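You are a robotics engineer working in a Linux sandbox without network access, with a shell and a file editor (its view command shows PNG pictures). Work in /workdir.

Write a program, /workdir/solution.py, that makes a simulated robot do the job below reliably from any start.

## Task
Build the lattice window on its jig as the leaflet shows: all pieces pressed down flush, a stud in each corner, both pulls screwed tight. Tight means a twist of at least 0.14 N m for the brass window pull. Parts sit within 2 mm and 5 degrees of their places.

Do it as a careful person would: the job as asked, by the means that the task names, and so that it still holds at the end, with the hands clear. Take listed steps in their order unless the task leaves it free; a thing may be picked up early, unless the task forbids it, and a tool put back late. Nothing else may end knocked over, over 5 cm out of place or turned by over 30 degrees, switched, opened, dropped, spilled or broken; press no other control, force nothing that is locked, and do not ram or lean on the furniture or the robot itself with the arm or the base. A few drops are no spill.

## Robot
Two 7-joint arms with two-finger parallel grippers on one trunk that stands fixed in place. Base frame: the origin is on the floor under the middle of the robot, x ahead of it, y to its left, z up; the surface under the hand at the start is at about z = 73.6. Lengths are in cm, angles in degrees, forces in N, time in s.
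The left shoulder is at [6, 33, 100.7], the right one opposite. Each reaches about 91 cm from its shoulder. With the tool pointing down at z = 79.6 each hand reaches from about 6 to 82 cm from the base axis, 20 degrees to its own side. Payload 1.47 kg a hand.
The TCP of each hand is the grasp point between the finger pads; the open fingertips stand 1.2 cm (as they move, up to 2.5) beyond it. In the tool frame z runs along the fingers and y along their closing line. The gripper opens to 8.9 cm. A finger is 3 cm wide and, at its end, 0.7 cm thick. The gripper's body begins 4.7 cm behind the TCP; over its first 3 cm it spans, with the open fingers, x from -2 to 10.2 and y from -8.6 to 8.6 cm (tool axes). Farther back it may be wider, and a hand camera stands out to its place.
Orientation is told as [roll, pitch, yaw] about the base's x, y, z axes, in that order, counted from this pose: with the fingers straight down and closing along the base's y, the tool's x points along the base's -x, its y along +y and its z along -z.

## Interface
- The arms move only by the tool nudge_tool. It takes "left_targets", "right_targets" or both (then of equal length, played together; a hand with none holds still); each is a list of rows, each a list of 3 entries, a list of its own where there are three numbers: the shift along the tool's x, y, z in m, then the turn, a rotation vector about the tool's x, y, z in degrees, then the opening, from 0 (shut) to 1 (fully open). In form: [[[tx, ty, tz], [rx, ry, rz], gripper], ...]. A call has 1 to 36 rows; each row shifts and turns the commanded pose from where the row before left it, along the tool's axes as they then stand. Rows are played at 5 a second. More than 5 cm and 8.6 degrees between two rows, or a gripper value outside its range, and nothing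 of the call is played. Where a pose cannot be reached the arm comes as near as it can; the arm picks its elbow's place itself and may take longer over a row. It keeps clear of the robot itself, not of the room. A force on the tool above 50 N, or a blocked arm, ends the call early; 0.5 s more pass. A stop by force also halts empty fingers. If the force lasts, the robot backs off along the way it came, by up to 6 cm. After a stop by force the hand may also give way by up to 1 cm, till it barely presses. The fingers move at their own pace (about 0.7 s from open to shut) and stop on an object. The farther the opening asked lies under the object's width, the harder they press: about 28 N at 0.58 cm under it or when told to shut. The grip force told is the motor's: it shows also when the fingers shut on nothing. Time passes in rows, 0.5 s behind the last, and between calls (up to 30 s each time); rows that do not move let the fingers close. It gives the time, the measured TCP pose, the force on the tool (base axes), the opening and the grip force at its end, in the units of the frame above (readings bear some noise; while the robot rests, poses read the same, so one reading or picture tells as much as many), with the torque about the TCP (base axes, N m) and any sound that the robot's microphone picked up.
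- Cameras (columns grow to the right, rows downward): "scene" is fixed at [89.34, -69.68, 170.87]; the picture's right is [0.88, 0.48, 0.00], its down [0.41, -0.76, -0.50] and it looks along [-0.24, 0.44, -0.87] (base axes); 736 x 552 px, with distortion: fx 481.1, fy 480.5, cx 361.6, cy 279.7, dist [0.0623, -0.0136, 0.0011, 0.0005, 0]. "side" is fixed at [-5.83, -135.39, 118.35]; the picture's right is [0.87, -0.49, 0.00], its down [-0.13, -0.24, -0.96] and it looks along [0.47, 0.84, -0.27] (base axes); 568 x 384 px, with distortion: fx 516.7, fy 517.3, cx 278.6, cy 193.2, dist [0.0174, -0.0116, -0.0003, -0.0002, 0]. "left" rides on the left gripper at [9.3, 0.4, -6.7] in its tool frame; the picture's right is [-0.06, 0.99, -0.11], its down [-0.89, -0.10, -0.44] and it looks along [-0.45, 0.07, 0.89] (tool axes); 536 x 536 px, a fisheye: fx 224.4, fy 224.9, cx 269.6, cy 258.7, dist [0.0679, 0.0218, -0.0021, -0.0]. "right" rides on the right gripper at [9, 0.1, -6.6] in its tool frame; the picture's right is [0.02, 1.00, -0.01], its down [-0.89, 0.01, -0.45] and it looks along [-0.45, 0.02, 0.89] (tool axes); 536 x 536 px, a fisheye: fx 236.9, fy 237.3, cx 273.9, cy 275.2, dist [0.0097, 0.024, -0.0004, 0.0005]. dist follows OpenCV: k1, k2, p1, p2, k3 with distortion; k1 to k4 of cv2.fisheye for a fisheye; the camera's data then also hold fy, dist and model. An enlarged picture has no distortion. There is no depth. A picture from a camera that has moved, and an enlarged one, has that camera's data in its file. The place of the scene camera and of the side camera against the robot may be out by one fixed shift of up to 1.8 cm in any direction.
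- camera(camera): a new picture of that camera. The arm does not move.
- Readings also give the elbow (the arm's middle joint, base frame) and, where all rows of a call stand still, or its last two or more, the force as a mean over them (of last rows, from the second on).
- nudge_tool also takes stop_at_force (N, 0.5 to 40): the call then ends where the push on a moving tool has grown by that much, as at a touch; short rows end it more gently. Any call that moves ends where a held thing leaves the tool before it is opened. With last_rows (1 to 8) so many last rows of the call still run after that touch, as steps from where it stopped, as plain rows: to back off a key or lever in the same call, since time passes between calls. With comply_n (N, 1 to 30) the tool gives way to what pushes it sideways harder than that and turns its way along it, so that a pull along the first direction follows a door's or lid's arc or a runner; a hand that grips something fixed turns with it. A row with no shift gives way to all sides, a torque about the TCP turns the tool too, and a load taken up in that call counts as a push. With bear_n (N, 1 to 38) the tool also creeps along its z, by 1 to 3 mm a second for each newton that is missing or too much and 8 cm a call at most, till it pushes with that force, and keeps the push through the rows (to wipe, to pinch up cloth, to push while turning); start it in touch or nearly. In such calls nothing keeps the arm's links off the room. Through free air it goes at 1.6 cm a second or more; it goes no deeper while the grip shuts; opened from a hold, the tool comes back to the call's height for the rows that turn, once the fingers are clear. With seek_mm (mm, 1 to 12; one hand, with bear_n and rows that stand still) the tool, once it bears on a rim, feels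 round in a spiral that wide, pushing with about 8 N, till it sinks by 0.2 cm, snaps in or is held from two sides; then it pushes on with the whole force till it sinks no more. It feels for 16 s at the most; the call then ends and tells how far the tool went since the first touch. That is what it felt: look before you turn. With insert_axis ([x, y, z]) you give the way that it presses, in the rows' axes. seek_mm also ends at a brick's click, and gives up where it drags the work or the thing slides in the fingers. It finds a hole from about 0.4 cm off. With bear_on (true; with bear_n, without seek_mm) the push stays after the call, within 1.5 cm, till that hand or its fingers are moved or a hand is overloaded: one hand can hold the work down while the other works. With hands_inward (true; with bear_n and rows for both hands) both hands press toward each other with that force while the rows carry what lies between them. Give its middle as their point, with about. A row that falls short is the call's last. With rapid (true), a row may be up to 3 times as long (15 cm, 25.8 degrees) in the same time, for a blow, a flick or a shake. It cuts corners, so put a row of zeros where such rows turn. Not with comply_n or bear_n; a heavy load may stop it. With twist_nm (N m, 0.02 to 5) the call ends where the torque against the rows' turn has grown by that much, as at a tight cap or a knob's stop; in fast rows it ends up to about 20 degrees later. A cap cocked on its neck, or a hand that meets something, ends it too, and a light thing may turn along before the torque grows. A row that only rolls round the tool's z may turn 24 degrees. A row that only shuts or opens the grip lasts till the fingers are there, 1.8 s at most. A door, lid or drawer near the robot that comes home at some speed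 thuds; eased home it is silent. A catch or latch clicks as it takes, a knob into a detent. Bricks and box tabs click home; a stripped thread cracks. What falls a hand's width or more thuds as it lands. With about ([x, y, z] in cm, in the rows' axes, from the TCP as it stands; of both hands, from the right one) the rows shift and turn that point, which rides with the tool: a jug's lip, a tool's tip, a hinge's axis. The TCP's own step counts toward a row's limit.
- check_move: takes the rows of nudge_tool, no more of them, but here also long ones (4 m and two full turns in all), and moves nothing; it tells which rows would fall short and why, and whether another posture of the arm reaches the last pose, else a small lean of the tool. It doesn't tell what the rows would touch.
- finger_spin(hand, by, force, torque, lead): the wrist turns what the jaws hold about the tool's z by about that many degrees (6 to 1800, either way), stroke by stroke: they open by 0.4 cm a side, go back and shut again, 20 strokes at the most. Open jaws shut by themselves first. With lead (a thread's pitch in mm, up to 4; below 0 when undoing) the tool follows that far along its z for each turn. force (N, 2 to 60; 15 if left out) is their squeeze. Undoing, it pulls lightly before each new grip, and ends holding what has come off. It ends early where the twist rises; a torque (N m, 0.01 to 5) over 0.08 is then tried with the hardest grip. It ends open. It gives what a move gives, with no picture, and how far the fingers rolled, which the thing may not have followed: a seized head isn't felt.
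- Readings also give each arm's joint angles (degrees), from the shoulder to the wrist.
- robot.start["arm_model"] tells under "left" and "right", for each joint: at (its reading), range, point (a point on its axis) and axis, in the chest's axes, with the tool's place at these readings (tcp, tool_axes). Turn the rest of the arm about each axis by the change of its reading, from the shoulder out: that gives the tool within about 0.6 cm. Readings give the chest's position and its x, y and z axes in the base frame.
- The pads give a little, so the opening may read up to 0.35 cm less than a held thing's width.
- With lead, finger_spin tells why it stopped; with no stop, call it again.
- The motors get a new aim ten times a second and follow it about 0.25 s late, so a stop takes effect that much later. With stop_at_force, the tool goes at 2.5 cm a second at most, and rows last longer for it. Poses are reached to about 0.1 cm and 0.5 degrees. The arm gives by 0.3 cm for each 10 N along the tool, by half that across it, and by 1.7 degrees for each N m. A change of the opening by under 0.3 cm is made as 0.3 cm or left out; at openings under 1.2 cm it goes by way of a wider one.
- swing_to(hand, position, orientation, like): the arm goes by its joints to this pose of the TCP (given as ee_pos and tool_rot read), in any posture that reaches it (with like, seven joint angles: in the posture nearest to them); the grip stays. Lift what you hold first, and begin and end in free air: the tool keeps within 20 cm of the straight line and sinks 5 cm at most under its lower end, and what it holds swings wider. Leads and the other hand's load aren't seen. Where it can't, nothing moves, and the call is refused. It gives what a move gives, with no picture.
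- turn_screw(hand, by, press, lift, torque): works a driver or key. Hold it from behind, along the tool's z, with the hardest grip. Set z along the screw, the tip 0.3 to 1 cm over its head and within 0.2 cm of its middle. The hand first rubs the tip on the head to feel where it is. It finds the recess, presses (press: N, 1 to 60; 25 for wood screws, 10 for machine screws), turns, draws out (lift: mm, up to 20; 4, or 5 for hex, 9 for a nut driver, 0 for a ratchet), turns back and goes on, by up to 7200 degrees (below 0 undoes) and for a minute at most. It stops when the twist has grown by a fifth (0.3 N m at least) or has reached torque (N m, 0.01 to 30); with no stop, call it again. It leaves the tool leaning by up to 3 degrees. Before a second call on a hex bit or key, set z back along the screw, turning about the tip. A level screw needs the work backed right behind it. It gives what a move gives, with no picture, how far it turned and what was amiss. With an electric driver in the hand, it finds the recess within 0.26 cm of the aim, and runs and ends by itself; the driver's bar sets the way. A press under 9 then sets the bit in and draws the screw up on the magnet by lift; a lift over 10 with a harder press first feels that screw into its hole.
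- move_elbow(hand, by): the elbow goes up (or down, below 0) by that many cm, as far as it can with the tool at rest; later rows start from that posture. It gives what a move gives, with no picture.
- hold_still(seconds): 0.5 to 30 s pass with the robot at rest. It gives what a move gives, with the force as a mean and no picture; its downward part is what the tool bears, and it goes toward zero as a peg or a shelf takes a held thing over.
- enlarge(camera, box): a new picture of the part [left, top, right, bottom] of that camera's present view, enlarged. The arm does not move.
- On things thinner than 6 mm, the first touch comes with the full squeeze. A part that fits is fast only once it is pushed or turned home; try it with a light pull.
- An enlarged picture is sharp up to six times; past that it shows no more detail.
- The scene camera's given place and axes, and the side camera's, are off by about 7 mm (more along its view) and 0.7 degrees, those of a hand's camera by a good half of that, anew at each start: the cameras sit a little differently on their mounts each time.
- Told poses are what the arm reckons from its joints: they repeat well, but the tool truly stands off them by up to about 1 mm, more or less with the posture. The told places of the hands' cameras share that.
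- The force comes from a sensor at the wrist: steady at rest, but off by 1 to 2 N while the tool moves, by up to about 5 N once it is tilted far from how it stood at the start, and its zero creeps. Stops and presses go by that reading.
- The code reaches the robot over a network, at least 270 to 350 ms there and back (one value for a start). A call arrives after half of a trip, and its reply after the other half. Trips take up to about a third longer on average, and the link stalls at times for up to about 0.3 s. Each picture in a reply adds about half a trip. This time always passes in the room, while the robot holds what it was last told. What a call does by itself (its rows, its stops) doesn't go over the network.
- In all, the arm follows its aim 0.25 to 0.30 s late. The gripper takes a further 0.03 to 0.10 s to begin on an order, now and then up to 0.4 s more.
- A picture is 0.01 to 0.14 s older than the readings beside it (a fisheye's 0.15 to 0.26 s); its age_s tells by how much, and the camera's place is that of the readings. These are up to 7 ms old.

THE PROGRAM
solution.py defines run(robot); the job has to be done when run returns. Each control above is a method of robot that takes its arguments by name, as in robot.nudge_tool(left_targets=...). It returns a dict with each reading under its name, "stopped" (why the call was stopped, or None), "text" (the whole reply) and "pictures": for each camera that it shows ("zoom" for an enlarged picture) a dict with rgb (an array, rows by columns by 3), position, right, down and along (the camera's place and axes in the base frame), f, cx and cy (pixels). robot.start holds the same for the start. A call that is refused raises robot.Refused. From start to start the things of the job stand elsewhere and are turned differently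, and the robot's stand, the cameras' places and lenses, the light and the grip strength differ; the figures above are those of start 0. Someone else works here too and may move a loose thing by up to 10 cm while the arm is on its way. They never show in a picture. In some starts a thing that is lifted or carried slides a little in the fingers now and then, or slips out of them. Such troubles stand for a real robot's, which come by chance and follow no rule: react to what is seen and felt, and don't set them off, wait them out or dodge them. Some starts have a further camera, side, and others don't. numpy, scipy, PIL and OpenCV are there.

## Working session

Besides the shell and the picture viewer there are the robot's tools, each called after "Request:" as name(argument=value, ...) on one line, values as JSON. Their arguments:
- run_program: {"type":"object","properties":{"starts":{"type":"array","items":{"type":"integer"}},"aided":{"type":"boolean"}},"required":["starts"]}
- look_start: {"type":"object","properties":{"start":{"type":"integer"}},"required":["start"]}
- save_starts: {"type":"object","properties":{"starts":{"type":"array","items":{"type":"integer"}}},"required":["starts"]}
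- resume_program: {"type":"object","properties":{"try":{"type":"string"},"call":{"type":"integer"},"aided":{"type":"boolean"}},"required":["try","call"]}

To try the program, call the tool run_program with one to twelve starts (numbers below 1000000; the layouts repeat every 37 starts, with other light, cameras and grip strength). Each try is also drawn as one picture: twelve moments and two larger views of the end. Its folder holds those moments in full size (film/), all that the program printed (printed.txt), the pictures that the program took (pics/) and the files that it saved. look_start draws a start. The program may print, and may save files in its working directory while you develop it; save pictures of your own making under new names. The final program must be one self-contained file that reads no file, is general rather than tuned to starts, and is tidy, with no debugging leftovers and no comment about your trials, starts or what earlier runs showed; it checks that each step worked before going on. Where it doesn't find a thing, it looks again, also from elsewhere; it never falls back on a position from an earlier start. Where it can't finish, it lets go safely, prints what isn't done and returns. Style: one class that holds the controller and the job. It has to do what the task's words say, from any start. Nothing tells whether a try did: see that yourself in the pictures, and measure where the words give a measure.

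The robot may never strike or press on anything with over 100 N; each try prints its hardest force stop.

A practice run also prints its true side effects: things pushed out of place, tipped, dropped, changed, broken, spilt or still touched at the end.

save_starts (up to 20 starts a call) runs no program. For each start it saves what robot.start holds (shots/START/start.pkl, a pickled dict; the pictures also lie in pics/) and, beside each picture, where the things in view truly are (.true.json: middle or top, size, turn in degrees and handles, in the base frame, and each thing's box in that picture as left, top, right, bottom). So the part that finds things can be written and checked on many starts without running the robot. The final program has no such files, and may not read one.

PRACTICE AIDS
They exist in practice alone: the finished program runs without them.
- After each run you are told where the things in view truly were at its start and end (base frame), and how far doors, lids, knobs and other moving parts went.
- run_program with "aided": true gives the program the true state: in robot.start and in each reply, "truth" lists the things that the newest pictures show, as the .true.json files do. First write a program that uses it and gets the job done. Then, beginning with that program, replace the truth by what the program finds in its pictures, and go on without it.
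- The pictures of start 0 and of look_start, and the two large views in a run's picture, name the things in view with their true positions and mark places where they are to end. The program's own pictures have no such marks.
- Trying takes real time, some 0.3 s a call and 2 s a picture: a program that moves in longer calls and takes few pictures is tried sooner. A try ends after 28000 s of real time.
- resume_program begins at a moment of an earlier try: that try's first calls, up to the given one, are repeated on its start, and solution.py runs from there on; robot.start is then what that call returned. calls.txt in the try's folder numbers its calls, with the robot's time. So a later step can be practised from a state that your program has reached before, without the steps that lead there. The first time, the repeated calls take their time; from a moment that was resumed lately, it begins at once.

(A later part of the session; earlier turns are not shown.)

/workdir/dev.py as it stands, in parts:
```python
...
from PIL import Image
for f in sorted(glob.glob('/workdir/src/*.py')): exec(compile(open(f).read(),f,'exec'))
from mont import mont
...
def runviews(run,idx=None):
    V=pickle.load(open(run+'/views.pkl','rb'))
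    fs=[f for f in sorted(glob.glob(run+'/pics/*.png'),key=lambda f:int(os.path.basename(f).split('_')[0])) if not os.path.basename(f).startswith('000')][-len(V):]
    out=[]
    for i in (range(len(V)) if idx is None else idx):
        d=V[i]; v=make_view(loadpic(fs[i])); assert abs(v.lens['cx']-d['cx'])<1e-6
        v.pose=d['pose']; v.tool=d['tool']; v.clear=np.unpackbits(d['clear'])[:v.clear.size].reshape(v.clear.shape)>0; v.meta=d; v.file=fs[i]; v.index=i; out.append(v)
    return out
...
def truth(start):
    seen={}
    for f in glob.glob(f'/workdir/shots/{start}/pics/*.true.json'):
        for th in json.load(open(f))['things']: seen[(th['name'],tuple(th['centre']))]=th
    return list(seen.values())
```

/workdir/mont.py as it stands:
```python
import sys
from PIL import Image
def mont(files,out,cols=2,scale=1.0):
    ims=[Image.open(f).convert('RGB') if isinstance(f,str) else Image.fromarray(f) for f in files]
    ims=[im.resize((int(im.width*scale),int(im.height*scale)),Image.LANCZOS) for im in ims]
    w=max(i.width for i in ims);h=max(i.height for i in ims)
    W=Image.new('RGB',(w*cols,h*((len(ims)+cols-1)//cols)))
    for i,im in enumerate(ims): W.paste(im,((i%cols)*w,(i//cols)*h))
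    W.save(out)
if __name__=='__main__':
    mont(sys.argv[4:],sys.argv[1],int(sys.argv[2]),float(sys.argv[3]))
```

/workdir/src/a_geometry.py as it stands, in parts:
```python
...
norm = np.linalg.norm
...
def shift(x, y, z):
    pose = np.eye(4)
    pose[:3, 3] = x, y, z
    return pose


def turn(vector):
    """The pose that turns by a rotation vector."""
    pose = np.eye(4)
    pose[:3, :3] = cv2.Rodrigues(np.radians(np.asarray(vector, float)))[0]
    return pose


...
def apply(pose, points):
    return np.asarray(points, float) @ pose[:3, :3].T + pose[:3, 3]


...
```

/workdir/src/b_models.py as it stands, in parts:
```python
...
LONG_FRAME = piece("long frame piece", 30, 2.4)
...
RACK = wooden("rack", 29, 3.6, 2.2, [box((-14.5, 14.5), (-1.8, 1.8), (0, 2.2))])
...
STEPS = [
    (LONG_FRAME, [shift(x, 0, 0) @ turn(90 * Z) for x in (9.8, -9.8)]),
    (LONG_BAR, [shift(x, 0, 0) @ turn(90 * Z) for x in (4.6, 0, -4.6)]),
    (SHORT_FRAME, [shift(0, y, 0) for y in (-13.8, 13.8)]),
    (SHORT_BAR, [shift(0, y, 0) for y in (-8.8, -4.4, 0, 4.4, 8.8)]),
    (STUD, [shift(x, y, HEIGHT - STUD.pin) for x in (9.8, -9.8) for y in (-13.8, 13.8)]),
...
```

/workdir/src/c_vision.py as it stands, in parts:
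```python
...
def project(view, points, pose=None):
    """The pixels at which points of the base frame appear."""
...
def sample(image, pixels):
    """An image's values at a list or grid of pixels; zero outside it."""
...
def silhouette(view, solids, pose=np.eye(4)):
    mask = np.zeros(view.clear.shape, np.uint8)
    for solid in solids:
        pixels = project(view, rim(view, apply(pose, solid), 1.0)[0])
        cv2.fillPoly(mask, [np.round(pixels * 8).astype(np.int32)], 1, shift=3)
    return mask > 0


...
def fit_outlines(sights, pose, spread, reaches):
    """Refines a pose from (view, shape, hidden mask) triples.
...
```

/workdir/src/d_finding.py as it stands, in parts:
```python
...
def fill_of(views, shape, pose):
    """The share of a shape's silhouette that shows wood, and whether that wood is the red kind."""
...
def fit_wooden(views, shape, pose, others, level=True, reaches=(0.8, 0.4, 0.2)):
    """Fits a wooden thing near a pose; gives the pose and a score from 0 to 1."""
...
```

```bash
cd /workdir && cat src/f_control.py src/g_pieces.py
```

```text
# ---------------------------------------------------------------- the robot and its job

class WindowBuilder:
    """Drives the two arms and builds the window."""

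    def __init__(self, robot):
        self.robot = robot
        self.reading = robot.start
        self.aim = {hand: self.tool(hand) for hand in HANDS}
        self.opening = {hand: FULL_OPENING for hand in HANDS}
        self.lens = {hand: make_view(robot.camera(camera=hand)["pictures"][hand]) for hand in HANDS}
        self.mount = {hand: inverse(self.tool(hand)) @ self.lens[hand].told for hand in HANDS}
        self.mount_error = {hand: np.eye(4) for hand in HANDS}
        self.table = 73.6
        self.jig = None
        self.jig_for = {}
        self.leaflet = None
        self.things = []
        self.active = None

    # ------------------------------------------------------------ moving

    def tool(self, hand):
        """The measured pose of a hand's tool."""
        pose = shift(*self.reading[hand + "_ee_pos"])
        angles = self.reading[hand + "_tool_rot"]
        pose[:3, :3] = Rotation.from_euler("xyz", angles, degrees=True).as_matrix()
        return pose @ DOWN

    def shoulder(self, hand):
        joint = self.robot.start["arm_model"][hand]["point"][0]
        return np.add(self.robot.start["chest position"], joint)

    def bearing(self, hand, pose):
        """The direction from the shoulder to the wrist."""
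        return heading(apply(pose, [0, 0, -24.7]) - self.shoulder(hand))

    def rows(self, hand, poses):
        steps = [inverse(a) @ b for a, b in zip([self.aim[hand]] + poses, poses)]
        opening = float(np.clip(self.opening[hand] / FULL_OPENING, 0, 1))
        return [[(step[:3, 3] / 100).tolist(), turn_of(step).tolist(), opening] for step in steps]

    def play(self, hand, poses, **options):
        """Moves through poses, one a row. Gives why the robot stopped early, or None."""
        for first in range(0, len(poses), 36):
            part = poses[first:first + 36]
            targets = {hand + "_targets": self.rows(hand, part)}
            self.reading = self.robot.nudge_tool(**targets, **options)
            if self.reading["stopped"]:
                self.aim[hand] = self.nearest_on_path(hand, [self.aim[hand]] + part)
                return self.reading["stopped"]
            self.aim[hand] = part[-1]
        return None

    def nearest_on_path(self, hand, poses):
        """Where the aim lies after a stop: on the rows' line, as far as the tool got."""
        tool = self.tool(hand)
        path = [poses[0]] + [pose for a, b in zip(poses, poses[1:]) for pose in blend(a, b, 20)]
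        gaps = [norm((pose - tool)[:3] * [5, 5, 5, 1]) for pose in path]
        return path[int(np.argmin(gaps))] if min(gaps) < 0.4 else tool

    def line(self, hand, goal, step=2.0, rest=0, **options):
        """A straight move, so many cm a row, then so many rows at rest."""
        change = inverse(self.aim[hand]) @ goal
        count = max(norm(change[:3, 3]) / step, norm(turn_of(change)) / min(8, 4 * step), 1)
        poses = blend(self.aim[hand], goal, int(np.ceil(count)))
        return self.play(hand, poses + [goal] * rest, **options)

    def arc(self, hand, start, goal, step):
        """Poses from start to goal that turn the wrist the way its last joint allows."""
        leans = [turn_between(-Z, pose[:3, 2]) for pose in (start, goal)]
        yaws = [heading(-(turn(-lean) @ pose)[:3, 0]) for lean, pose in zip(leans, (start, goal))]
        twists = [HANDS[hand] * self.reading[hand + "_joint angles"][6], 0]
        for index, pose in enumerate((start, goal)):
            near = self.bearing(hand, pose) + 180 + twists[index]
            yaws[index] = near + wrap(yaws[index] - near)
        ends = [np.r_[pose[:3, 3], lean, yaw] for pose, lean, yaw in zip((start, goal), leans, yaws)]
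        change = ends[1] - ends[0]
        count = max(norm(change[:3]) / step, (norm(change[3:6]) + abs(change[6])) / 8, 1)
        return [shift(*at[:3]) @ turn(at[3:6]) @ turn(at[6] * Z) @ DOWN
                for at in np.linspace(*ends, int(np.ceil(count)) + 1)[1:]]

    def travel(self, hand, goal, clearance=9.0, step=3.5):
        """Rises to a height over the table, crosses over and sinks to the goal."""
        start, floor = self.aim[hand], self.table + clearance
        over = [raised(pose, max(0, floor - pose[2, 3])) for pose in (start, goal)]
        counts = [int(np.ceil((a[2, 3] - b[2, 3]) / 2 - 1e-6)) for a, b in zip(over, (start, goal))]
        return self.play(hand, blend(start, over[0], counts[0]) + self.arc(hand, *over, step)
                         + blend(over[1], goal, counts[1]) + [goal] * 2)

    def settle(self, hand, goal):
        """Comes down onto a pose by a clear step, since the arm ignores very small ones."""
        for _ in range(3):
            stopped = self.line(hand, raised(goal, 0.35), 1.0) or self.play(hand, [goal] * 3)
            error = inverse(goal) @ self.tool(hand)
            distance, angle = norm(error[:3, 3]), norm(turn_of(error))
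            if stopped or distance > 1 or angle > 4:
                return stopped or "the pose is out of reach"
            if distance < 0.075 and angle < 0.45:
                break
            self.aim[hand] = blend(goal, self.tool(hand), 5)[3]
        return None

    def grip(self, hand, opening):
        """Moves the fingers and gives the opening that they reach."""
        self.opening[hand] = opening
        self.play(hand, [self.aim[hand]] * 2)
        return self.reading[hand + "_width"]

    def swing(self, hand, goal):
        """Goes by the joints, into the posture with the elbow up."""
        angles = Rotation.from_matrix((goal @ DOWN)[:3, :3]).as_euler("xyz", degrees=True)
        like = [-HANDS[hand] * self.bearing(hand, goal), 0, 0, 110, 0, 70, 0]
        try:
            self.reading = self.robot.swing_to(hand=hand, position=goal[:3, 3].tolist(),
                                               orientation=angles.tolist(), like=like)
        except self.robot.Refused:
            log("swing refused")
            return self.travel(hand, goal)
        self.aim[hand] = self.tool(hand)
        return self.reading["stopped"]

    def park(self, hand):
        """Takes a hand out of the way, high in front of its own shoulder."""
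        home = tool_pose([40, 38 * HANDS[hand], 103], 180)
        self.travel(hand, home, clearance=16, step=4.5)
        joints = self.reading[hand + "_joint angles"]
        if max(abs(joints[2]), abs(joints[4])) > 30:
            self.swing(hand, home)

    def use(self, hand):
        """One hand works at a time; the other one waits parked."""
        if self.active not in (None, hand):
            self.park(self.active)
        self.active = hand
        self.place_jig(self.jig_for.get(hand, self.jig))

    def place_jig(self, jig):
        self.jig = jig
        for thing in self.things:
            if thing.place is not None:
                thing.pose = jig @ thing.place

    # ------------------------------------------------------------ looking

    def look(self, hand, at=None, half=160):
        """A view from a hand's camera: all of it, or enlarged around a point."""
        lens = self.lens[hand]
        size = lens.clear.shape[0]
        if at is None:
            view = make_view(self.robot.camera(camera=hand)["pictures"][hand])
            rows, columns = np.indices(view.clear.shape)
            view.clear = np.hypot(columns - view.lens["cx"], rows - view.lens["cy"]) < 0.485 * size
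        else:
            camera = self.tool(hand) @ self.mount[hand] @ self.mount_error[hand]
            half = int(np.clip(half, 45, 175))
            u, v = np.clip(project(lens, at, camera), half, size - half).astype(int).tolist()
            reply = self.robot.enlarge(camera=hand, box=[u - half, v - half, u + half, v + half])
            view = make_view(reply["pictures"]["zoom"])
        view.tool = view.told @ inverse(self.mount[hand])
        view.pose = view.told @ self.mount_error[hand]
        fingers = silhouette(view, hand_solids(self.reading[hand + "_width"]), view.tool)
        view.clear &= ~grown(fingers, int(2 + 0.012 * view.lens["f"]))
        keep(self, view)
        return view

    def look_down(self, hand, x, y, height=29.0, half=160):
        """A view from straight above a point, or from as near to that as the arm reaches."""
        self.use(hand)
        goal = tool_pose([x - 5.3, y, self.table + height - 9.8], 180, 25)
        while self.stretch(hand, goal) > 61:
            goal[:2, 3] += 0.02 * (self.shoulder(hand) - goal[:3, 3])[:2]
        self.travel(hand, goal, step=4.5)
        return self.look(hand, None if half is None else [x + 5, y, self.table], half)

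    def stretch(self, hand, pose):
        """The distance from the shoulder to the wrist joint; the arm spans 64.7 at most."""
        x, y, z = apply(inverse(pose), self.shoulder(hand))
        return np.hypot(np.hypot(x, y) - 7.6, z + 24.7)

    def locate_jig(self):
        """Finds the jig, and calibrates each hand's camera on it."""
        for hand, x, y in (("right", 62, -5), ("left", 62, 20), ("right", 62, -30), ("left", 50, 0)):
            view = self.look_down(hand, x, y, 31, None)
            jig, share = find_jig(view, self.table + BOARD)
            log("jig", jig[:3, 3], heading(jig[:3, 0]), share)
            if share > 0.6:
                self.jig = shift(*jig[:3, 3]) @ turn(heading(jig[:3, 0]) * Z)
                self.table = self.jig[2, 3] - BOARD
                if all(self.calibrate_hand(side) for side in HANDS):
                    return True
        return False

    def calibrate_hand(self, hand):
        """Views the guides from three sides and feels for the height of the board."""
        x, y, z = self.jig[:3, 3]
        x = min(x, 67)
        views = [self.look_down(hand, x, y, 26, None)]
        for twist in (-80, 80):
            spot = [x - 4, y + 4 * HANDS[hand], z + 13]
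            yaw = self.bearing(hand, tool_pose(spot, 0)) + 180 + twist
            self.travel(hand, tool_pose(spot, yaw))
            views.append(self.look(hand))
        self.jig, _, share = calibrate(views, self.jig, 1.0)
        if share < 0.6:
            return False
        grid = apply(self.jig, plan_grid((-12, 12), (-10, 10), 0, 0.25))
        empty = sample(views[0].masks["warm"], project(views[0], grid + 1.5 * Z)) < 0.5
        room = np.minimum(ndimage.distance_transform_edt(np.pad(empty, 1))[1:-1, 1:-1] * 0.25, 6)
        worth = room - 0.05 * norm(grid - self.shoulder(hand), axis=2)
        worth[norm(grid[..., :2] - self.shoulder(hand)[:2], axis=2) > 70] -= 10
        spot = grid[np.unravel_index(worth.argmax(), worth.shape)]
        self.opening[hand] = 1.2
        self.travel(hand, tool_pose(spot + 4.5 * Z, 180))
        if not self.line(hand, tool_pose(spot + 0.5 * Z, 180), 0.2, stop_at_force=3):
            return False
        log("touch", self.jig[2, 3], self.tool(hand)[2, 3] - tip_depth(1.2))
        self.jig[2, 3] = self.tool(hand)[2, 3] - tip_depth(1.2)
        self.table = self.jig[2, 3] - BOARD
        self.line(hand, raised(self.aim[hand], 7))
        self.opening[hand] = FULL_OPENING
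        self.jig, self.mount_error[hand], share = calibrate(views, self.jig, 0.01)
        log("calibrated", hand, self.jig[:3, 3], heading(self.jig[:3, 0]), self.mount_error[hand][:3, 3], turn_of(self.mount_error[hand]), share)
        self.jig_for[hand] = self.jig
        return share > 0.6

    def survey_views(self, offset=0.0):
        """Overlapping views from above of the whole table."""
        x, y = self.jig[:2, 3] + offset
        spots = {"left": [(4, 5), (-17, 8), (-17, 32), (4, 24), (2, 44)],
                 "right": [(4, -12), (-17, -12), (-17, -36), (4, -30), (0, -50)]}
        return [self.look_down(hand, x + dx, y + dy)
                for hand in sorted(HANDS, key=lambda hand: hand != self.active)
                for dx, dy in spots[hand]]

    # ------------------------------------------------------------ planning

    def obstacles(self, *ignored):
        things = [thing for thing in self.things if all(thing is not other for other in ignored)]
        return np.array(jig_prisms(self.jig) + [part for thing in things for part in prisms_of(thing)])

    def others(self, thing):
        return [other for other in self.things if other is not thing]

    def loose(self, shape):
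        return [thing for thing in self.things if thing.shape is shape and thing.place is None]

    def strain(self, hand, pose):
        """A cost that grows near the limits of the arm, and is infinite beyond them."""
        stretch = self.stretch(hand, pose)
        if stretch > 64.0:
            return np.inf
        twist = abs(heading(-apply(inverse(pose), self.shoulder(hand))))
        if twist > 150:
            return np.inf
        if self.leaflet is not None:
            x, y, z = apply(inverse(self.leaflet) @ pose, hand_points(4.0)).T
            if ((0.85 * x - 0.53 * z > -1.0) & (np.abs(y) < 23.5) & (z < 30)).any():
                return np.inf
        return 0.25 * max(0, stretch - 61.5) ** 2 + 0.03 * max(0, twist - 110)

    def best_opening(self, pose, width, obstacles, spares=(1.6, 1.1, 0.7, 0.45)):
        """The opening that leaves the fingers the most play at a grasp, and that play."""
        options = []
        for spare in spares:
            opening = round(width + spare, 2)
            points = apply(pose, hand_points(opening))
            floor = points[:, 2].min() - self.table + 0.15
            options.append((min(gap_to(obstacles, points), spare / 2, floor, 0.5), opening))
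            if options[-1][0] >= min(spare / 2, 0.5):
                break
        return max(options)[::-1]

    def piece_grasps(self, thing):
        """The ways in which either hand can take a piece as it lies."""
        shape, obstacles, grasps = thing.shape, self.obstacles(thing), []
        depths = (1.35, 0.95, 0.65) if shape.length > 25 else (1.05, 0.65)
        for along, yaw, pitch in itertools.product(shape.teeth, (0, 180), (0, 10, 19, 28)):
            pose = thing.pose @ bar_grasp(along, yaw, pitch, 1.0)
            strains = {hand: self.strain(hand, pose) for hand in HANDS}
            for depth in depths if min(strains.values()) < np.inf else ():
                hold = bar_grasp(along, yaw, pitch, depth)
                opening, play = self.best_opening(thing.pose @ hold, shape.width, obstacles)
                cost = (0.12 * abs(along) + 0.04 * pitch + 2.5 * (depths[0] - depth)
                        + 40 * max(0, 0.45 - play) ** 2)
                grasps += [Record(hand=hand, hold=hold, opening=opening, play=play, cost=cost + strain, note=(along, yaw, pitch, depth))
                           for hand, strain in strains.items() if play > 0.04 and strain < np.inf]
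                if play >= 0.45:
                    break
        return sorted(grasps, key=lambda grasp: grasp.cost)

    def piece_plan(self, shape, grasps, place):
        """The best of the grasps to set a piece into a place, tipped if the place is far off."""
        best = Record(cost=np.inf)
        for grasp in grasps:
            if grasp.cost >= best.cost:
                break
            for end in (place, place @ turn(180 * Z)):
                for lean in (0, 7, 13, 19, 25, 30) if shape.length > 25 else (0,):
                    target = tipped(shape, end, lean * np.sign(end[0, 1]))
                    pose = self.jig @ target @ grasp.hold
                    cost = grasp.cost + 0.13 * lean + self.strain(grasp.hand, raised(pose, 1))
                    if cost < best.cost:
                        best = Record(cost=cost, grasp=grasp, place=place, target=target, lean=lean)
        return best

    def next_piece(self, shape, places):
        """Shares the free places out among the loose pieces, and gives the easiest move."""
        things = self.loose(shape)[:len(places)]
        plans = [[self.piece_plan(shape, grasps, place) for place in places]
                 for grasps in map(self.piece_grasps, things)]
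        costs = np.array([[min(plan.cost, 30) + 0.0005 * norm(thing.pose - self.jig @ place) ** 2
                           for plan, place in zip(row, places)] for row, thing in zip(plans, things)])
        row, column = min(zip(*linear_sum_assignment(costs)), key=lambda pair: costs[pair])
        return things[row], plans[row][column]

    # ------------------------------------------------------------ the wooden pieces

    def take_piece(self, thing, grasp):
        """Looks at a piece again from just above it, grips it and lifts it."""
        hand, shape = grasp.hand, thing.shape
        self.use(hand)
        self.opening[hand] = grasp.opening
        if self.travel(hand, raised(thing.pose @ grasp.hold, 6.5)):
            return False
        pose, score = fit_wooden([self.look(hand)], shape, thing.pose, self.others(thing))
        log("take", shape.name, hand, grasp.note, grasp.opening, grasp.play, "moved", (pose - thing.pose)[:3, 3], turn_of(inverse(thing.pose) @ pose), score)
        if score < 0.6:
            return False
        thing.pose = pose
        return self.close_on(hand, pose @ grasp.hold, shape.width, 2.0)

    def close_on(self, hand, pose, width, height):
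        """Sinks by a height onto a grasp, shuts the fingers and lifts what has the given width."""
        stopped = (self.settle(hand, raised(pose, height))
                   or self.line(hand, pose, 0.4, rest=1, stop_at_force=5))
        held = not stopped and abs(self.grip(hand, 0.0) - width + 0.1) < 0.35
        log("  closed", stopped, self.reading[hand + "_width"], self.reading[hand + "_grasp_force"], self.reading[hand + "_contact_force"], (self.tool(hand) - pose)[:3, 3])
        if not held and not stopped:
            self.grip(hand, max(self.reading[hand + "_width"], width) + 0.6)
        lifts = [raised(self.aim[hand], rise) for rise in (0.3, 0.8, 1.5, 2.5, 3.7, 5)]
        return not self.play(hand, lifts) and held

    def holds(self, hand, shape):
        return abs(self.reading[hand + "_width"] - shape.width + 0.1) < 0.4

    def sight_jig(self, view, hidden):
        """The jig's pose as this view shows it, from its guides and the pieces already on it."""
        built = [thing for thing in self.things if thing.place is not None]
        loose = [thing for thing in self.things if thing.place is None or thing.shape.turned]
        hidden = hidden | grown(covered(view, loose) | covered(view, loose, "dark"), 3)
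        sights = [(view, GUIDES, hidden | grown(covered(view, built), 2))]
        solids = [apply(thing.place, solid) for thing in built if not thing.shape.turned
                  for solid in thing.shape.solids]
        if solids:
            sights.append((view, Record(solids=solids, material="warm", spacing=0.4), hidden))
        jig, share = fit_outlines(sights, self.jig, [0.2, 0.2, 0.1, 0.15, 0.15, 0.3], (0.35, 0.2, 0.12))
        log("  jig seen", (jig - self.jig)[:3, 3], turn_of(inverse(self.jig) @ jig), share)
        return jig if share > 0.45 else self.jig

    def sight_held_piece(self, view, thing, hold):
        """How the hand truly holds a piece, which may have slid; None if it isn't to be seen."""
        sights = [(view, thing.shape, grown(covered(view, self.others(thing)), 1))]
        spread = [0.6, 0.08, 0.4, 1.0, 4.0, 0.7]
        best = None, 0.0
        for slide, swing in itertools.product((0, -1, 1), (0, -5, 5, -11, 11)):
            guess = view.tool @ shift(slide, 0, 2) @ turn(swing * Y) @ shift(0, 0, -2) @ inverse(hold)
            best = max(best, fit_outlines(sights, guess, spread, (0.6, 0.4, 0.25, 0.12)),
                       key=lambda fit: fit[1])
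            if best[1] > 0.8:
                break
        pose, share = best
        log("  in hand", (hold @ inverse(view.tool) @ pose)[:3, 3], turn_of(hold @ inverse(view.tool) @ pose), share) if pose is not None else None
        return inverse(pose) @ view.tool if share > 0.45 else None

    def set_piece(self, thing, plan):
        """Carries a held piece over its place, lines it up by sight and lowers it in."""
        hand, hold, shape = plan.grasp.hand, plan.grasp.hold, thing.shape
        hover, entered = (1.6, 0.45) if shape.length > 25 else (2.4, 0.7)
        self.travel(hand, raised(self.jig @ plan.target @ hold, hover + 2), step=3.0)
        for attempt in range(6):
            if not self.holds(hand, shape):
                return False
            view = self.look(hand)
            seen = self.sight_held_piece(view, thing, hold)
            hold = hold if seen is None else seen
            thing.pose = view.tool @ inverse(hold)
            goal = self.sight_jig(view, ~view.clear) @ plan.target @ hold
            self.settle(hand, raised(goal, hover))
            if attempt == 0 and norm((goal - view.tool)[:2] * [8, 8, 8, 1]) > 0.5:
                continue
            stopped = self.line(hand, raised(goal, -0.1), 0.25, stop_at_force=8 + 3 * attempt)
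            left = self.tool(hand)[2, 3] - goal[2, 3]
            log("  lowered", bool(stopped), "left", left, (self.tool(hand) - goal)[:2, 3], self.reading[hand + "_contact_force"], self.reading[hand + "_wrist_torque"], self.reading.get("sound"))
            if left < entered:
                self.release(hand, shape.width + (1.5 if plan.lean else 0.9))
                thing.place, thing.pose = plan.place, self.jig @ plan.place
                return True
            self.line(hand, raised(goal, hover), 1.0, rest=2)
        return False

    def release(self, hand, opening, rise=3.0):
        self.grip(hand, opening)
        self.line(hand, raised(self.aim[hand], rise), 0.8)

    def press(self, point, yaw, force=36):
        """Presses shut fingertips on a point of the jig's frame; gives how proud of it they stop."""
        options = []
        for hand, twist, pitch in itertools.product(HANDS, range(0, 360, 30), (0, 10, 20, 30, 38)):
            corner = shift(1.4 if pitch else 0, 0, -tip_depth(0))
            pose = tool_pose(point, yaw + twist, pitch) @ corner
            strain = self.strain(hand, self.jig @ pose)
            if strain < np.inf:
                swing = norm(turn_of(inverse(self.aim[hand]) @ self.jig @ pose))
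                options.append((strain + 0.04 * pitch + 0.01 * swing + 2 * (hand != self.active), hand, pose))
        standing = [part for thing in self.things if thing.shape.turned for part in prisms_of(thing)]
        for _, hand, pose in sorted(options, key=lambda option: option[0]):
            self.use(hand)
            pose = self.jig @ pose
            self.opening[hand] = 0.0
            near = norm((self.aim[hand] - self.jig)[:2, 3]) < 20
            self.travel(hand, raised(pose, 1.6), clearance=7.5 if near else 9)
            stopped = self.line(hand, raised(pose, -1.7), 0.35, stop_at_force=force)
            proud = apply(self.tool(hand), hand_points(0.0))[:, 2].min() - apply(self.jig, point)[2]
            log("  press", hand, np.array(point), "pitch", angle_between(pose[:3, 2], -Z), "proud", proud, (stopped or "")[15:60], self.reading[hand + "_contact_force"], [l for l in self.reading["text"].split("\n")[20:] if "stopped" not in l])
            self.line(hand, raised(pose, 1.6), 1.0)
            return proud
        return np.inf

    def press_piece(self, thing):
        """Presses a piece down in its middle and near both ends; gives the worst height left."""
        stations = (2.2, -11, 11) if thing.shape.length > 25 else (0, -8, 8)
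        return max(self.press(apply(thing.place, [x, 0, HEIGHT]), heading(thing.place[:3, 0]))
                   for x in stations)
```

```bash
cd /workdir; ls runs runs/007_start18; tail -15 runs/007_start18/calls.txt | cut -c1-400; grep -v '^ *$' runs/007_start18/printed.txt | tail -40 | cut -c1-260; cat t2.py
```

```text
runs:
002_start0
003_start2
004_start0
005_start0
006_start13
006_start6
007_start18

runs/007_start18:
calls.txt
film
film.png
pics
printed.txt
solution.py
views.pkl
97 206.5 s nudge_tool
98 208.3 s nudge_tool
99 211.3 s nudge_tool
100 214.3 s nudge_tool
101 215.9 s nudge_tool
102 221.0 s nudge_tool
103 224.0 s nudge_tool
104 224.4 s camera
105 226.5 s nudge_tool
106 227.9 s nudge_tool
107 228.9 s nudge_tool
108 230.4 s nudge_tool
109 232.4 s nudge_tool
110 233.9 s nudge_tool
111 235.7 s nudge_tool
[18] jig [67.09 -0.15 74.64] -0.04 1.0
[38] touch 74.86 74.87
[40] calibrated right [66.91 -0.8  74.87] -0.16 [ 0.55  0.18 -0.28] [-0.14  0.13  0.09] 0.99
[65] touch 74.78 74.78
[67] calibrated left [66.79 -0.79 74.78] -0.22 [0.08 0.12 0.18] [-0.37  0.37 -0.04] 0.99
[97] leaflet 0.39 85.41 0.02 13.5
[97]   wood short frame piece [ 54.9  -41.24  73.63] 5.27 [0.81]
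[97]   wood short frame piece [67.08 35.31 73.63] 177.1 [0.81]
[97]   wood long lattice bar [ 65.47 -27.53  73.72] 173.69 [0.78]
[97]   wood short lattice bar [ 65.84 -18.99  73.66] 4.19 [0.73]
[97]   wood short lattice bar [ 69.98 -54.19  73.7 ] 177.73 [0.72]
[97]   wood short lattice bar [ 63.78 -31.65  73.67] -0.28 [0.75]
[97]   wood short lattice bar [ 59.23 -47.39  73.64] 8.97 [0.65]
[97] stud 0.55 [43.65 11.18 76.84] [-0.16  0.13 -0.98] 0.71
[97] stud 0.53 [ 51.83 -20.97  76.8 ] [-0.12 -0.01 -0.99] 0.63
[97] stud 0.51 [ 44.47 -13.2   76.75] [-0.18  0.   -0.98] 0.64
[97] stud 0.51 [45.01 -6.6  77.97] [ 0.   0.1 -1. ] 0.55
[97] pull 0.65 [ 50.8  -31.13  73.66] [-0.01  0.    1.  ] 0.9
[97] pull 0.64 [ 75.79 -24.36  73.63] [-0.03  0.    1.  ] 0.89
[97] plan long frame piece 0.26 [-9.8  0. ] 0
[113] take long frame piece left (2.2, 0, 0, 1.35) 4.0 0.5 moved [ 0.16  0.02 -0.  ] [ 0.    0.03 -0.1 ] 0.64
[123]   closed None 2.4 24.8 [0.3, -0.3, 0.1] [-0.   -0.02  0.03]
[129]   in hand [ 0.02  0.02 -0.06] [-0.27  0.05  0.11] 0.98
[129]   jig seen [-0.01  0.03 -0.01] [-0.07 -0.   -0.13] 1.0
[137]   lowered False left 0.04 [ 0.01 -0.03] [0.8, -1.4, 1.5] [-0.16, 0.03, 0.02] None
[145]   press left [-9.8  2.2  1.8] pitch 0.0 proud 0.02  [-10.1, 7.4, 26.3] []
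[152]   press left [ -9.8 -11.    1.8] pitch 0.0 proud -0.01  [-9.1, 8.6, 24.1] []
[159]   press left [-9.8 11.   1.8] pitch 0.0 proud -0.0  [-13.3, 6.2, 29.8] []
[161] plan long frame piece 2.64 [9.8 0. ] 7
[168] take long frame piece right (-11.0, 180, 10, 1.35) 4.0 0.5 moved [-0.04 -0.01  0.01] [ 0.  -0.  -0.1] 0.69
[178]   closed None 2.4 25.2 [0.3, -0.1, 0.4] [-0.    0.03 -0.05]
[184]   in hand [-0.04 -0.03  0.09] [-0.4  -0.27  0.21] 0.98
[184]   jig seen [ 0.01  0.   -0.  ] [ 0.01 -0.06 -0.02] 0.83
[190]   lowered False left 0.18 [ 0.03 -0.02] [-1.3, -0.5, 4.1] [-0.09, 0.15, 0.01] None
[200]   press right [9.8 2.2 1.8] pitch 30.0 proud -0.01  [-6.0, -2.3, 19.1] []
[206]   press right [  9.8 -11.    1.8] pitch 20.0 proud -0.01  [-9.6, -2.5, 21.4] []
[214]   press right [ 9.8 11.   1.8] pitch 38.0 proud 0.03  [-5.1, -3.4, 17.6] []
[216] plan long lattice bar 0.26 [-4.6  0. ] 0
[224] take long lattice bar left (-2.2, 180, 0, 1.35) 2.8 0.5 moved [0.12 0.   0.01] [-0.01 -0.02 -0.08] 0.99
[234]   closed None 1.2 24.7 [0.4, -0.4, 0.4] [ 0.04  0.01 -0.03]
from dev import *
import time,sys
for run in sys.argv[1:]:
    st=int(run.split('start')[1])
    V=runviews(run,range(7,17)); table=V[0].meta['table']; jig=V[0].meta['jig']; x,y=jig[:2,3]; xs,ys=(x-32,x+38),(y-75,y+70)
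    t=time.time(); find_leaflet(V,jig)
    want=[RACK]+[s for s,p in STEPS[:4] for _ in p]
    F=find_wooden(V,want,[],xs,ys,table); print(len(F),time.time()-t)
    T=truth(st)
    E=[]
    for f in F:
        c=[th for th in T if th['name']==f.shape.name]
        if c: E.append(min(norm(np.array(th['centre'])-apply(f.pose,0.9*Z)) for th in c))
    print('err',np.array(E))
    for sh in (STUD,PULL):
        t=time.time(); G=turned_guesses(V,sh,F,xs,ys,table); print(sh.name,time.time()-t,[th['centre'] for th in T if sh.name in th['name']])
        for s,h in G[:7 if sh is STUD else 4]:
            vs=sorted([v for v in V if sample(v.clear,project(v,[h]))[0]>.9],key=lambda v:norm(v.pose[:3,3]-h))[:3]
            t=time.time(); P,sc=fit_turned(vs,sh,h,F,table); print('  %.2f'%s,h,len(vs),apply(P,sh.head*Z),P[:3,2],round(sc,2),round(time.time()-t,1))
```

```bash
cd /workdir && python3 - <<'E'
s=open('dev.py').read()
s=s.replace("for f in sorted(glob.glob('/workdir/src/*.py')): exec(compile(open(f).read(),f,'exec'))","open('/tmp/all_src.py','w').write(''.join(open(f).read() for f in sorted(glob.glob('/workdir/src/*.py')))); exec(compile(open('/tmp/all_src.py').read(),'/tmp/all_src.py','exec'))")
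open('dev.py','w').write(s)
E
cat > solution.py <<'E'
def run(robot):
    print(robot.start["text"][:1500])
    r=robot.nudge_tool(left_targets=[[[0,0,-d/100],[0,0,0],0] for d in (0.3,0.5,0.7,1.0,1.2,1.3)])
    print(r["stopped"]); print(r["text"])
E
```

```text
(no output)
```

Request:
resume_program(try="007_start18", call=110, aided=true)

```text
start 18: the program ran to its end; ended at 236 s after 1 calls; force stops 0; side effects: none; picture: runs/008_start18/film.png
truly, at the start (base frame, cm): long frame piece middle [58.3, -35.4, 74.5], turned 179.0 degrees; long frame piece middle [61.8, 25.0, 74.5], turned -4.0 degrees; long lattice bar middle [63.9, 30.9, 74.5], turned 2.0 degrees; long lattice bar middle [65.4, -27.5, 74.5], turned -6.0 degrees; long lattice bar middle [68.8, 49.8, 74.5], turned 34.0 degrees; short frame piece middle [54.8, -41.1, 74.5], turned -175.0 degrees; short frame piece middle [67.1, 35.4, 74.5], turned 177.0 degrees; short lattice bar middle [63.7, -31.6, 74.5], turned 0.0 degrees; short lattice bar middle [57.1, 19.6, 74.5], turned -173.0 degrees; short lattice bar middle [65.8, -18.9, 74.5], turned 4.0 degrees; short lattice bar middle [69.8, -54.0, 74.5], turned -2.0 degrees; short lattice bar middle [59.0, -47.2, 74.5], turned 9.0 degrees; iron corner stud middle [44.9, -6.3, 75.1], turned 67.0 degrees; iron corner stud middle [51.5, -21.0, 75.1], turned -79.0 degrees; iron corner stud middle [44.1, -13.2, 75.1], turned -140.0 degrees; iron corner stud middle [43.4, 11.5, 75.1], turned -79.0 degrees
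truly, at the end (base frame, cm): long frame piece middle [76.6, -0.8, 75.7], turned -90.0 degrees; long frame piece middle [57.0, -0.6, 75.7], turned -90.0 degrees; long lattice bar middle [63.8, 30.8, 74.5], turned 2.0 degrees; long lattice bar middle [65.4, -27.5, 74.5], turned -6.0 degrees; long lattice bar middle [68.8, 49.8, 74.5], turned 34.0 degrees; short frame piece middle [54.8, -41.1, 74.5], turned -175.0 degrees; short frame piece middle [67.1, 35.4, 74.5], turned 177.0 degrees; short lattice bar middle [63.7, -31.6, 74.5], turned 0.0 degrees; short lattice bar middle [57.1, 19.6, 74.5], turned -173.0 degrees; short lattice bar middle [65.8, -18.9, 74.5], turned 4.0 degrees; short lattice bar middle [69.8, -54.0, 74.5], turned -2.0 degrees; short lattice bar middle [59.0, -47.2, 74.5], turned 9.0 degrees; iron corner stud middle [44.9, -6.3, 75.1], turned 67.0 degrees; iron corner stud middle [51.5, -21.0, 75.1], turned -79.0 degrees; iron corner stud middle [44.1, -13.2, 75.1], turned -140.0 degrees; iron corner stud middle [43.4, 11.5, 75.1], turned -79.0 degrees
clock: 233.9
left_ee_pos: [61.74, 30.69, 76.61]
left_tool_rot: [-0.1, 0.0, -177.8]
left_contact_force: [0.4, -0.4, 0.4]
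left_mean force: [0.25, -0.35, 0.26]
left_wrist_torque: [0.05, -0.07, 0.01]
left_width: 1.2
left_grasp_force: 24.9
left_joint angles: [10.8, 33.1, -9.1, 107.2, 7.5, 40.3, -0.5]
left_elbow: [26.11, 29.99, 122.39]
right_ee_pos: [40.01, -38.04, 102.94]
right_tool_rot: [-0.2, -0.1, -179.7]
right_contact_force: [0.1, -0.1, 0.0]
right_mean force: [0.06, -0.15, 0.2]
right_wrist_torque: [0.0, 0.04, 0.0]
right_width: 0.0
right_grasp_force: 20.3
right_joint angles: [2.9, -26.6, -9.3, 131.7, -4.2, 74.8, -4.7]
right_elbow: [-2.5, -34.29, 129.21]
left joints allow a turn about the tool's z of: [210.0, -200.0]
chest position: [0.0, -0.01, 100.7]
chest axes: [[1.0, 0.0, 0.0], [0.0, 1.0, 0.0], [0.0, 0.0, 1.0]]
stopped in row 6 (left hand): the held thing left the tool; the commanded pose is now the measured one
clock: 235.7
left_ee_pos: [61.72, 30.68, 80.81]
left_tool_rot: [-0.1, 0.1, -177.8]
left_contact_force: [-0.2, -0.3, -0.2]
left_wrist_torque: [0.03, -0.04, 0.01]
left_width: 0.0
left_grasp_force: 20.2
left_joint angles: [11.3, 28.3, -9.8, 106.7, 6.4, 45.4, 0.3]
left_elbow: [24.3, 30.3, 124.01]
right_ee_pos: [40.01, -38.04, 102.94]
right_tool_rot: [-0.2, -0.1, -179.7]
right_contact_force: [0.1, 0.0, 0.1]
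right_wrist_torque: [0.0, 0.02, 0.0]
right_width: 0.0
right_grasp_force: 20.0
right_joint angles: [2.9, -26.6, -9.3, 131.7, -4.2, 74.8, -4.7]
right_elbow: [-2.39, -34.29, 129.2]
left joints allow a turn about the tool's z of: [210.0, -200.0]
chest position: [0.0, -0.01, 100.7]
chest axes: [[1.0, 0.0, 0.0], [0.0, 1.0, 0.0], [0.0, 0.0, 1.0]]
stopped in row 6 (left hand): the held thing left the tool; the commanded pose is now the measured one
```

```bash
cd /workdir && cat > t3.py <<'E'
from dev import *
import sys
for run in sys.argv[1:]:
    V=runviews(run,range(7,17)); table=V[0].meta['table']; jig=V[0].meta['jig']; x,y=jig[:2,3]; xs,ys=(x-32,x+38),(y-75,y+70)
    st=int(run.split('start')[1])
    for th in truth(st):
        sh={s.name:s for s,_ in STEPS}.get(th['name'])
        if sh is None: continue
        pose=shift(*th['centre'][:2],table)@turn(th['yaw']*Z if 'yaw' in th else th['turn']*Z)
        line = apply(pose, np.outer(np.linspace(-0.5, 0.5, 9) * sh.length, X))
        views = [view for view in V if sample(view.clear, project(view, line)).mean() > 0.2]
        views = sorted(views, key=lambda view: norm((view.pose - pose)[:2, 3]))[:4]
        p,share=fit_outlines([(v,sh,None) for v in views],pose,[1, 1, 0.05, 0.2, 0.1, 4],(0.8,0.4,0.2))
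        masks = [silhouette(view, sh.solids, p) & view.clear for view in views]
        wood = np.vstack([view.rgb[mask & view.masks["warm"]] for view, mask in zip(views, masks)])
        hue = np.median((wood[:, 1] - wood[:, 2]) / np.maximum(wood[:, 0] - wood[:, 2], 1))
        print(st,sh.name,'share %.2f fill %.2f hue %.2f'%(share,len(wood)/sum(m.sum() for m in masks),hue),np.median(wood,0), 'g/r %.2f'%np.median(wood[:,1]/wood[:,0]))
E
python3 -c "
from dev import *
print(truth(18)[0])"; python3 t3.py runs/006_start6 runs/006_start13 runs/007_start18
```

```text
{'name': 'long frame piece', 'centre': [58.3, -35.4, 74.5], 'size': [30.0, 2.4, 1.8], 'yaw': 179.0, 'tilt': 0, 'foot_top_z': [73.6, 75.4], 'box': [-1, 215, 67, 328]}
6 long frame piece share 0.99 fill 0.97 hue 0.40 [151.55  91.95  47.05] g/r 0.60
6 long frame piece share 0.92 fill 0.97 hue 0.42 [132.79  78.79  36.63] g/r 0.58
6 long lattice bar share 0.92 fill 0.96 hue 0.56 [168.19 133.09  88.38] g/r 0.79
6 long lattice bar share 1.00 fill 0.99 hue 0.53 [123.26  90.43  54.91] g/r 0.75
6 long lattice bar share 0.98 fill 0.97 hue 0.55 [158.13 123.95  80.13] g/r 0.78
6 short frame piece share 0.79 fill 0.97 hue 0.43 [151.76  89.32  42.06] g/r 0.61
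6 short frame piece share 0.83 fill 0.99 hue 0.41 [157.36  93.57  48.02] g/r 0.60
6 short lattice bar share 0.98 fill 0.89 hue 0.53 [216.34 176.98 128.86] g/r 0.82
6 short lattice bar share 0.99 fill 0.92 hue 0.54 [200.95 163.02 114.85] g/r 0.81
6 short lattice bar share 0.93 fill 0.88 hue 0.53 [195.99 160.2  118.73] g/r 0.82
6 short lattice bar share 0.80 fill 0.95 hue 0.55 [192.5  154.15 106.41] g/r 0.80
6 short lattice bar share 0.99 fill 0.92 hue 0.53 [198.86 162.28 118.67] g/r 0.82
13 long frame piece share 0.93 fill 0.97 hue 0.38 [108.11  64.72  35.8 ] g/r 0.57
13 long frame piece share 0.81 fill 0.95 hue 0.38 [125.87  75.73  42.28] g/r 0.60
13 long lattice bar share 0.96 fill 0.87 hue 0.55 [164.47 133.65  97.51] g/r 0.83
13 long lattice bar share 0.99 fill 0.89 hue 0.55 [157.43 126.66  91.4 ] g/r 0.82
13 long lattice bar share 0.99 fill 0.96 hue 0.53 [115.41  86.85  57.31] g/r 0.78
13 short frame piece share 0.91 fill 0.93 hue 0.41 [168.16 112.17  69.39] g/r 0.66
13 short frame piece share 0.95 fill 0.97 hue 0.38 [138.03  80.55  45.76] g/r 0.59
13 short lattice bar share 0.99 fill 0.92 hue 0.57 [177.49 150.1  112.48] g/r 0.84
13 short lattice bar share 0.95 fill 0.81 hue 0.57 [183.14 157.24 119.52] g/r 0.85
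13 short lattice bar share 0.97 fill 0.89 hue 0.58 [181.38 154.18 114.6 ] g/r 0.84
13 short lattice bar share 0.95 fill 0.92 hue 0.57 [178.94 148.8  104.54] g/r 0.83
13 short lattice bar share 0.90 fill 0.91 hue 0.58 [173.37 145.29 107.14] g/r 0.84
18 long frame piece share 0.94 fill 0.91 hue 0.44 [154.52 105.09  65.99] g/r 0.67
18 long frame piece share 0.92 fill 0.96 hue 0.44 [128.28  82.77  44.88] g/r 0.64
18 long lattice bar share 0.95 fill 0.97 hue 0.63 [153.7  125.75  81.12] g/r 0.82
18 long lattice bar share 0.98 fill 0.79 hue 0.62 [181.22 148.05  98.54] g/r 0.84
18 long lattice bar share 1.00 fill 0.97 hue 0.62 [133.21 107.75  67.18] g/r 0.81
18 short frame piece share 0.90 fill 0.91 hue 0.45 [182.   127.73  80.66] g/r 0.69
18 short frame piece share 0.83 fill 0.98 hue 0.44 [134.57  85.69  46.63] g/r 0.63
18 short lattice bar share 0.99 fill 0.76 hue 0.64 [196.69 168.2  116.1 ] g/r 0.85
18 short lattice bar share 0.98 fill 0.94 hue 0.66 [189.41 160.79 101.53] g/r 0.85
18 short lattice bar share 0.91 fill 0.80 hue 0.65 [187.94 162.25 109.26] g/r 0.85
18 short lattice bar share 0.98 fill 0.73 hue 0.62 [139.53 114.13  73.51] g/r 0.83
18 short lattice bar share 0.99 fill 0.65 hue 0.62 [147.48 122.7   80.96] g/r 0.84
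```

```bash
cd /workdir && cat > t4.py <<'E'
from dev import *
V=runviews('runs/007_start18',[17,19,15,16])
ims=[]
for v in V:
    im=v.rgb.astype(np.uint8); r,g,b=cv2.split(v.rgb)
    w=v.channels['warm']/(2*r-v.channels['warm']+25)
    wm=cv2.applyColorMap(np.clip(w*600+60,0,255).astype(np.uint8),cv2.COLORMAP_JET)[...,::-1]
    ims.append(np.vstack([cv2.resize(im,(400,400)),cv2.resize(wm,(400,400))]))
Image.fromarray(np.hstack(ims)).save('m1.png')
for v in V[:2]:
    th=[Record(shape={s.name:s for s in [RACK]+[s for s,_ in STEPS]}[n],pose=p,place=None) for n,p,_ in v.meta['things']]
    t=min([t for t in th if t.shape is LONG_FRAME],key=lambda t:norm((t.pose-v.tool)[:2,3]))
    o=[x for x in th if x is not t]
    print(fit_wooden([v],t.shape,t.pose,o)[1],fill_of([v],t.shape,t.pose))
E
python3 t4.py
```

```text
0.6359983454732312 (np.float64(0.9835827098919369), np.False_)
0.6885393036788637 (np.float64(0.9855402594830147), np.False_)
```

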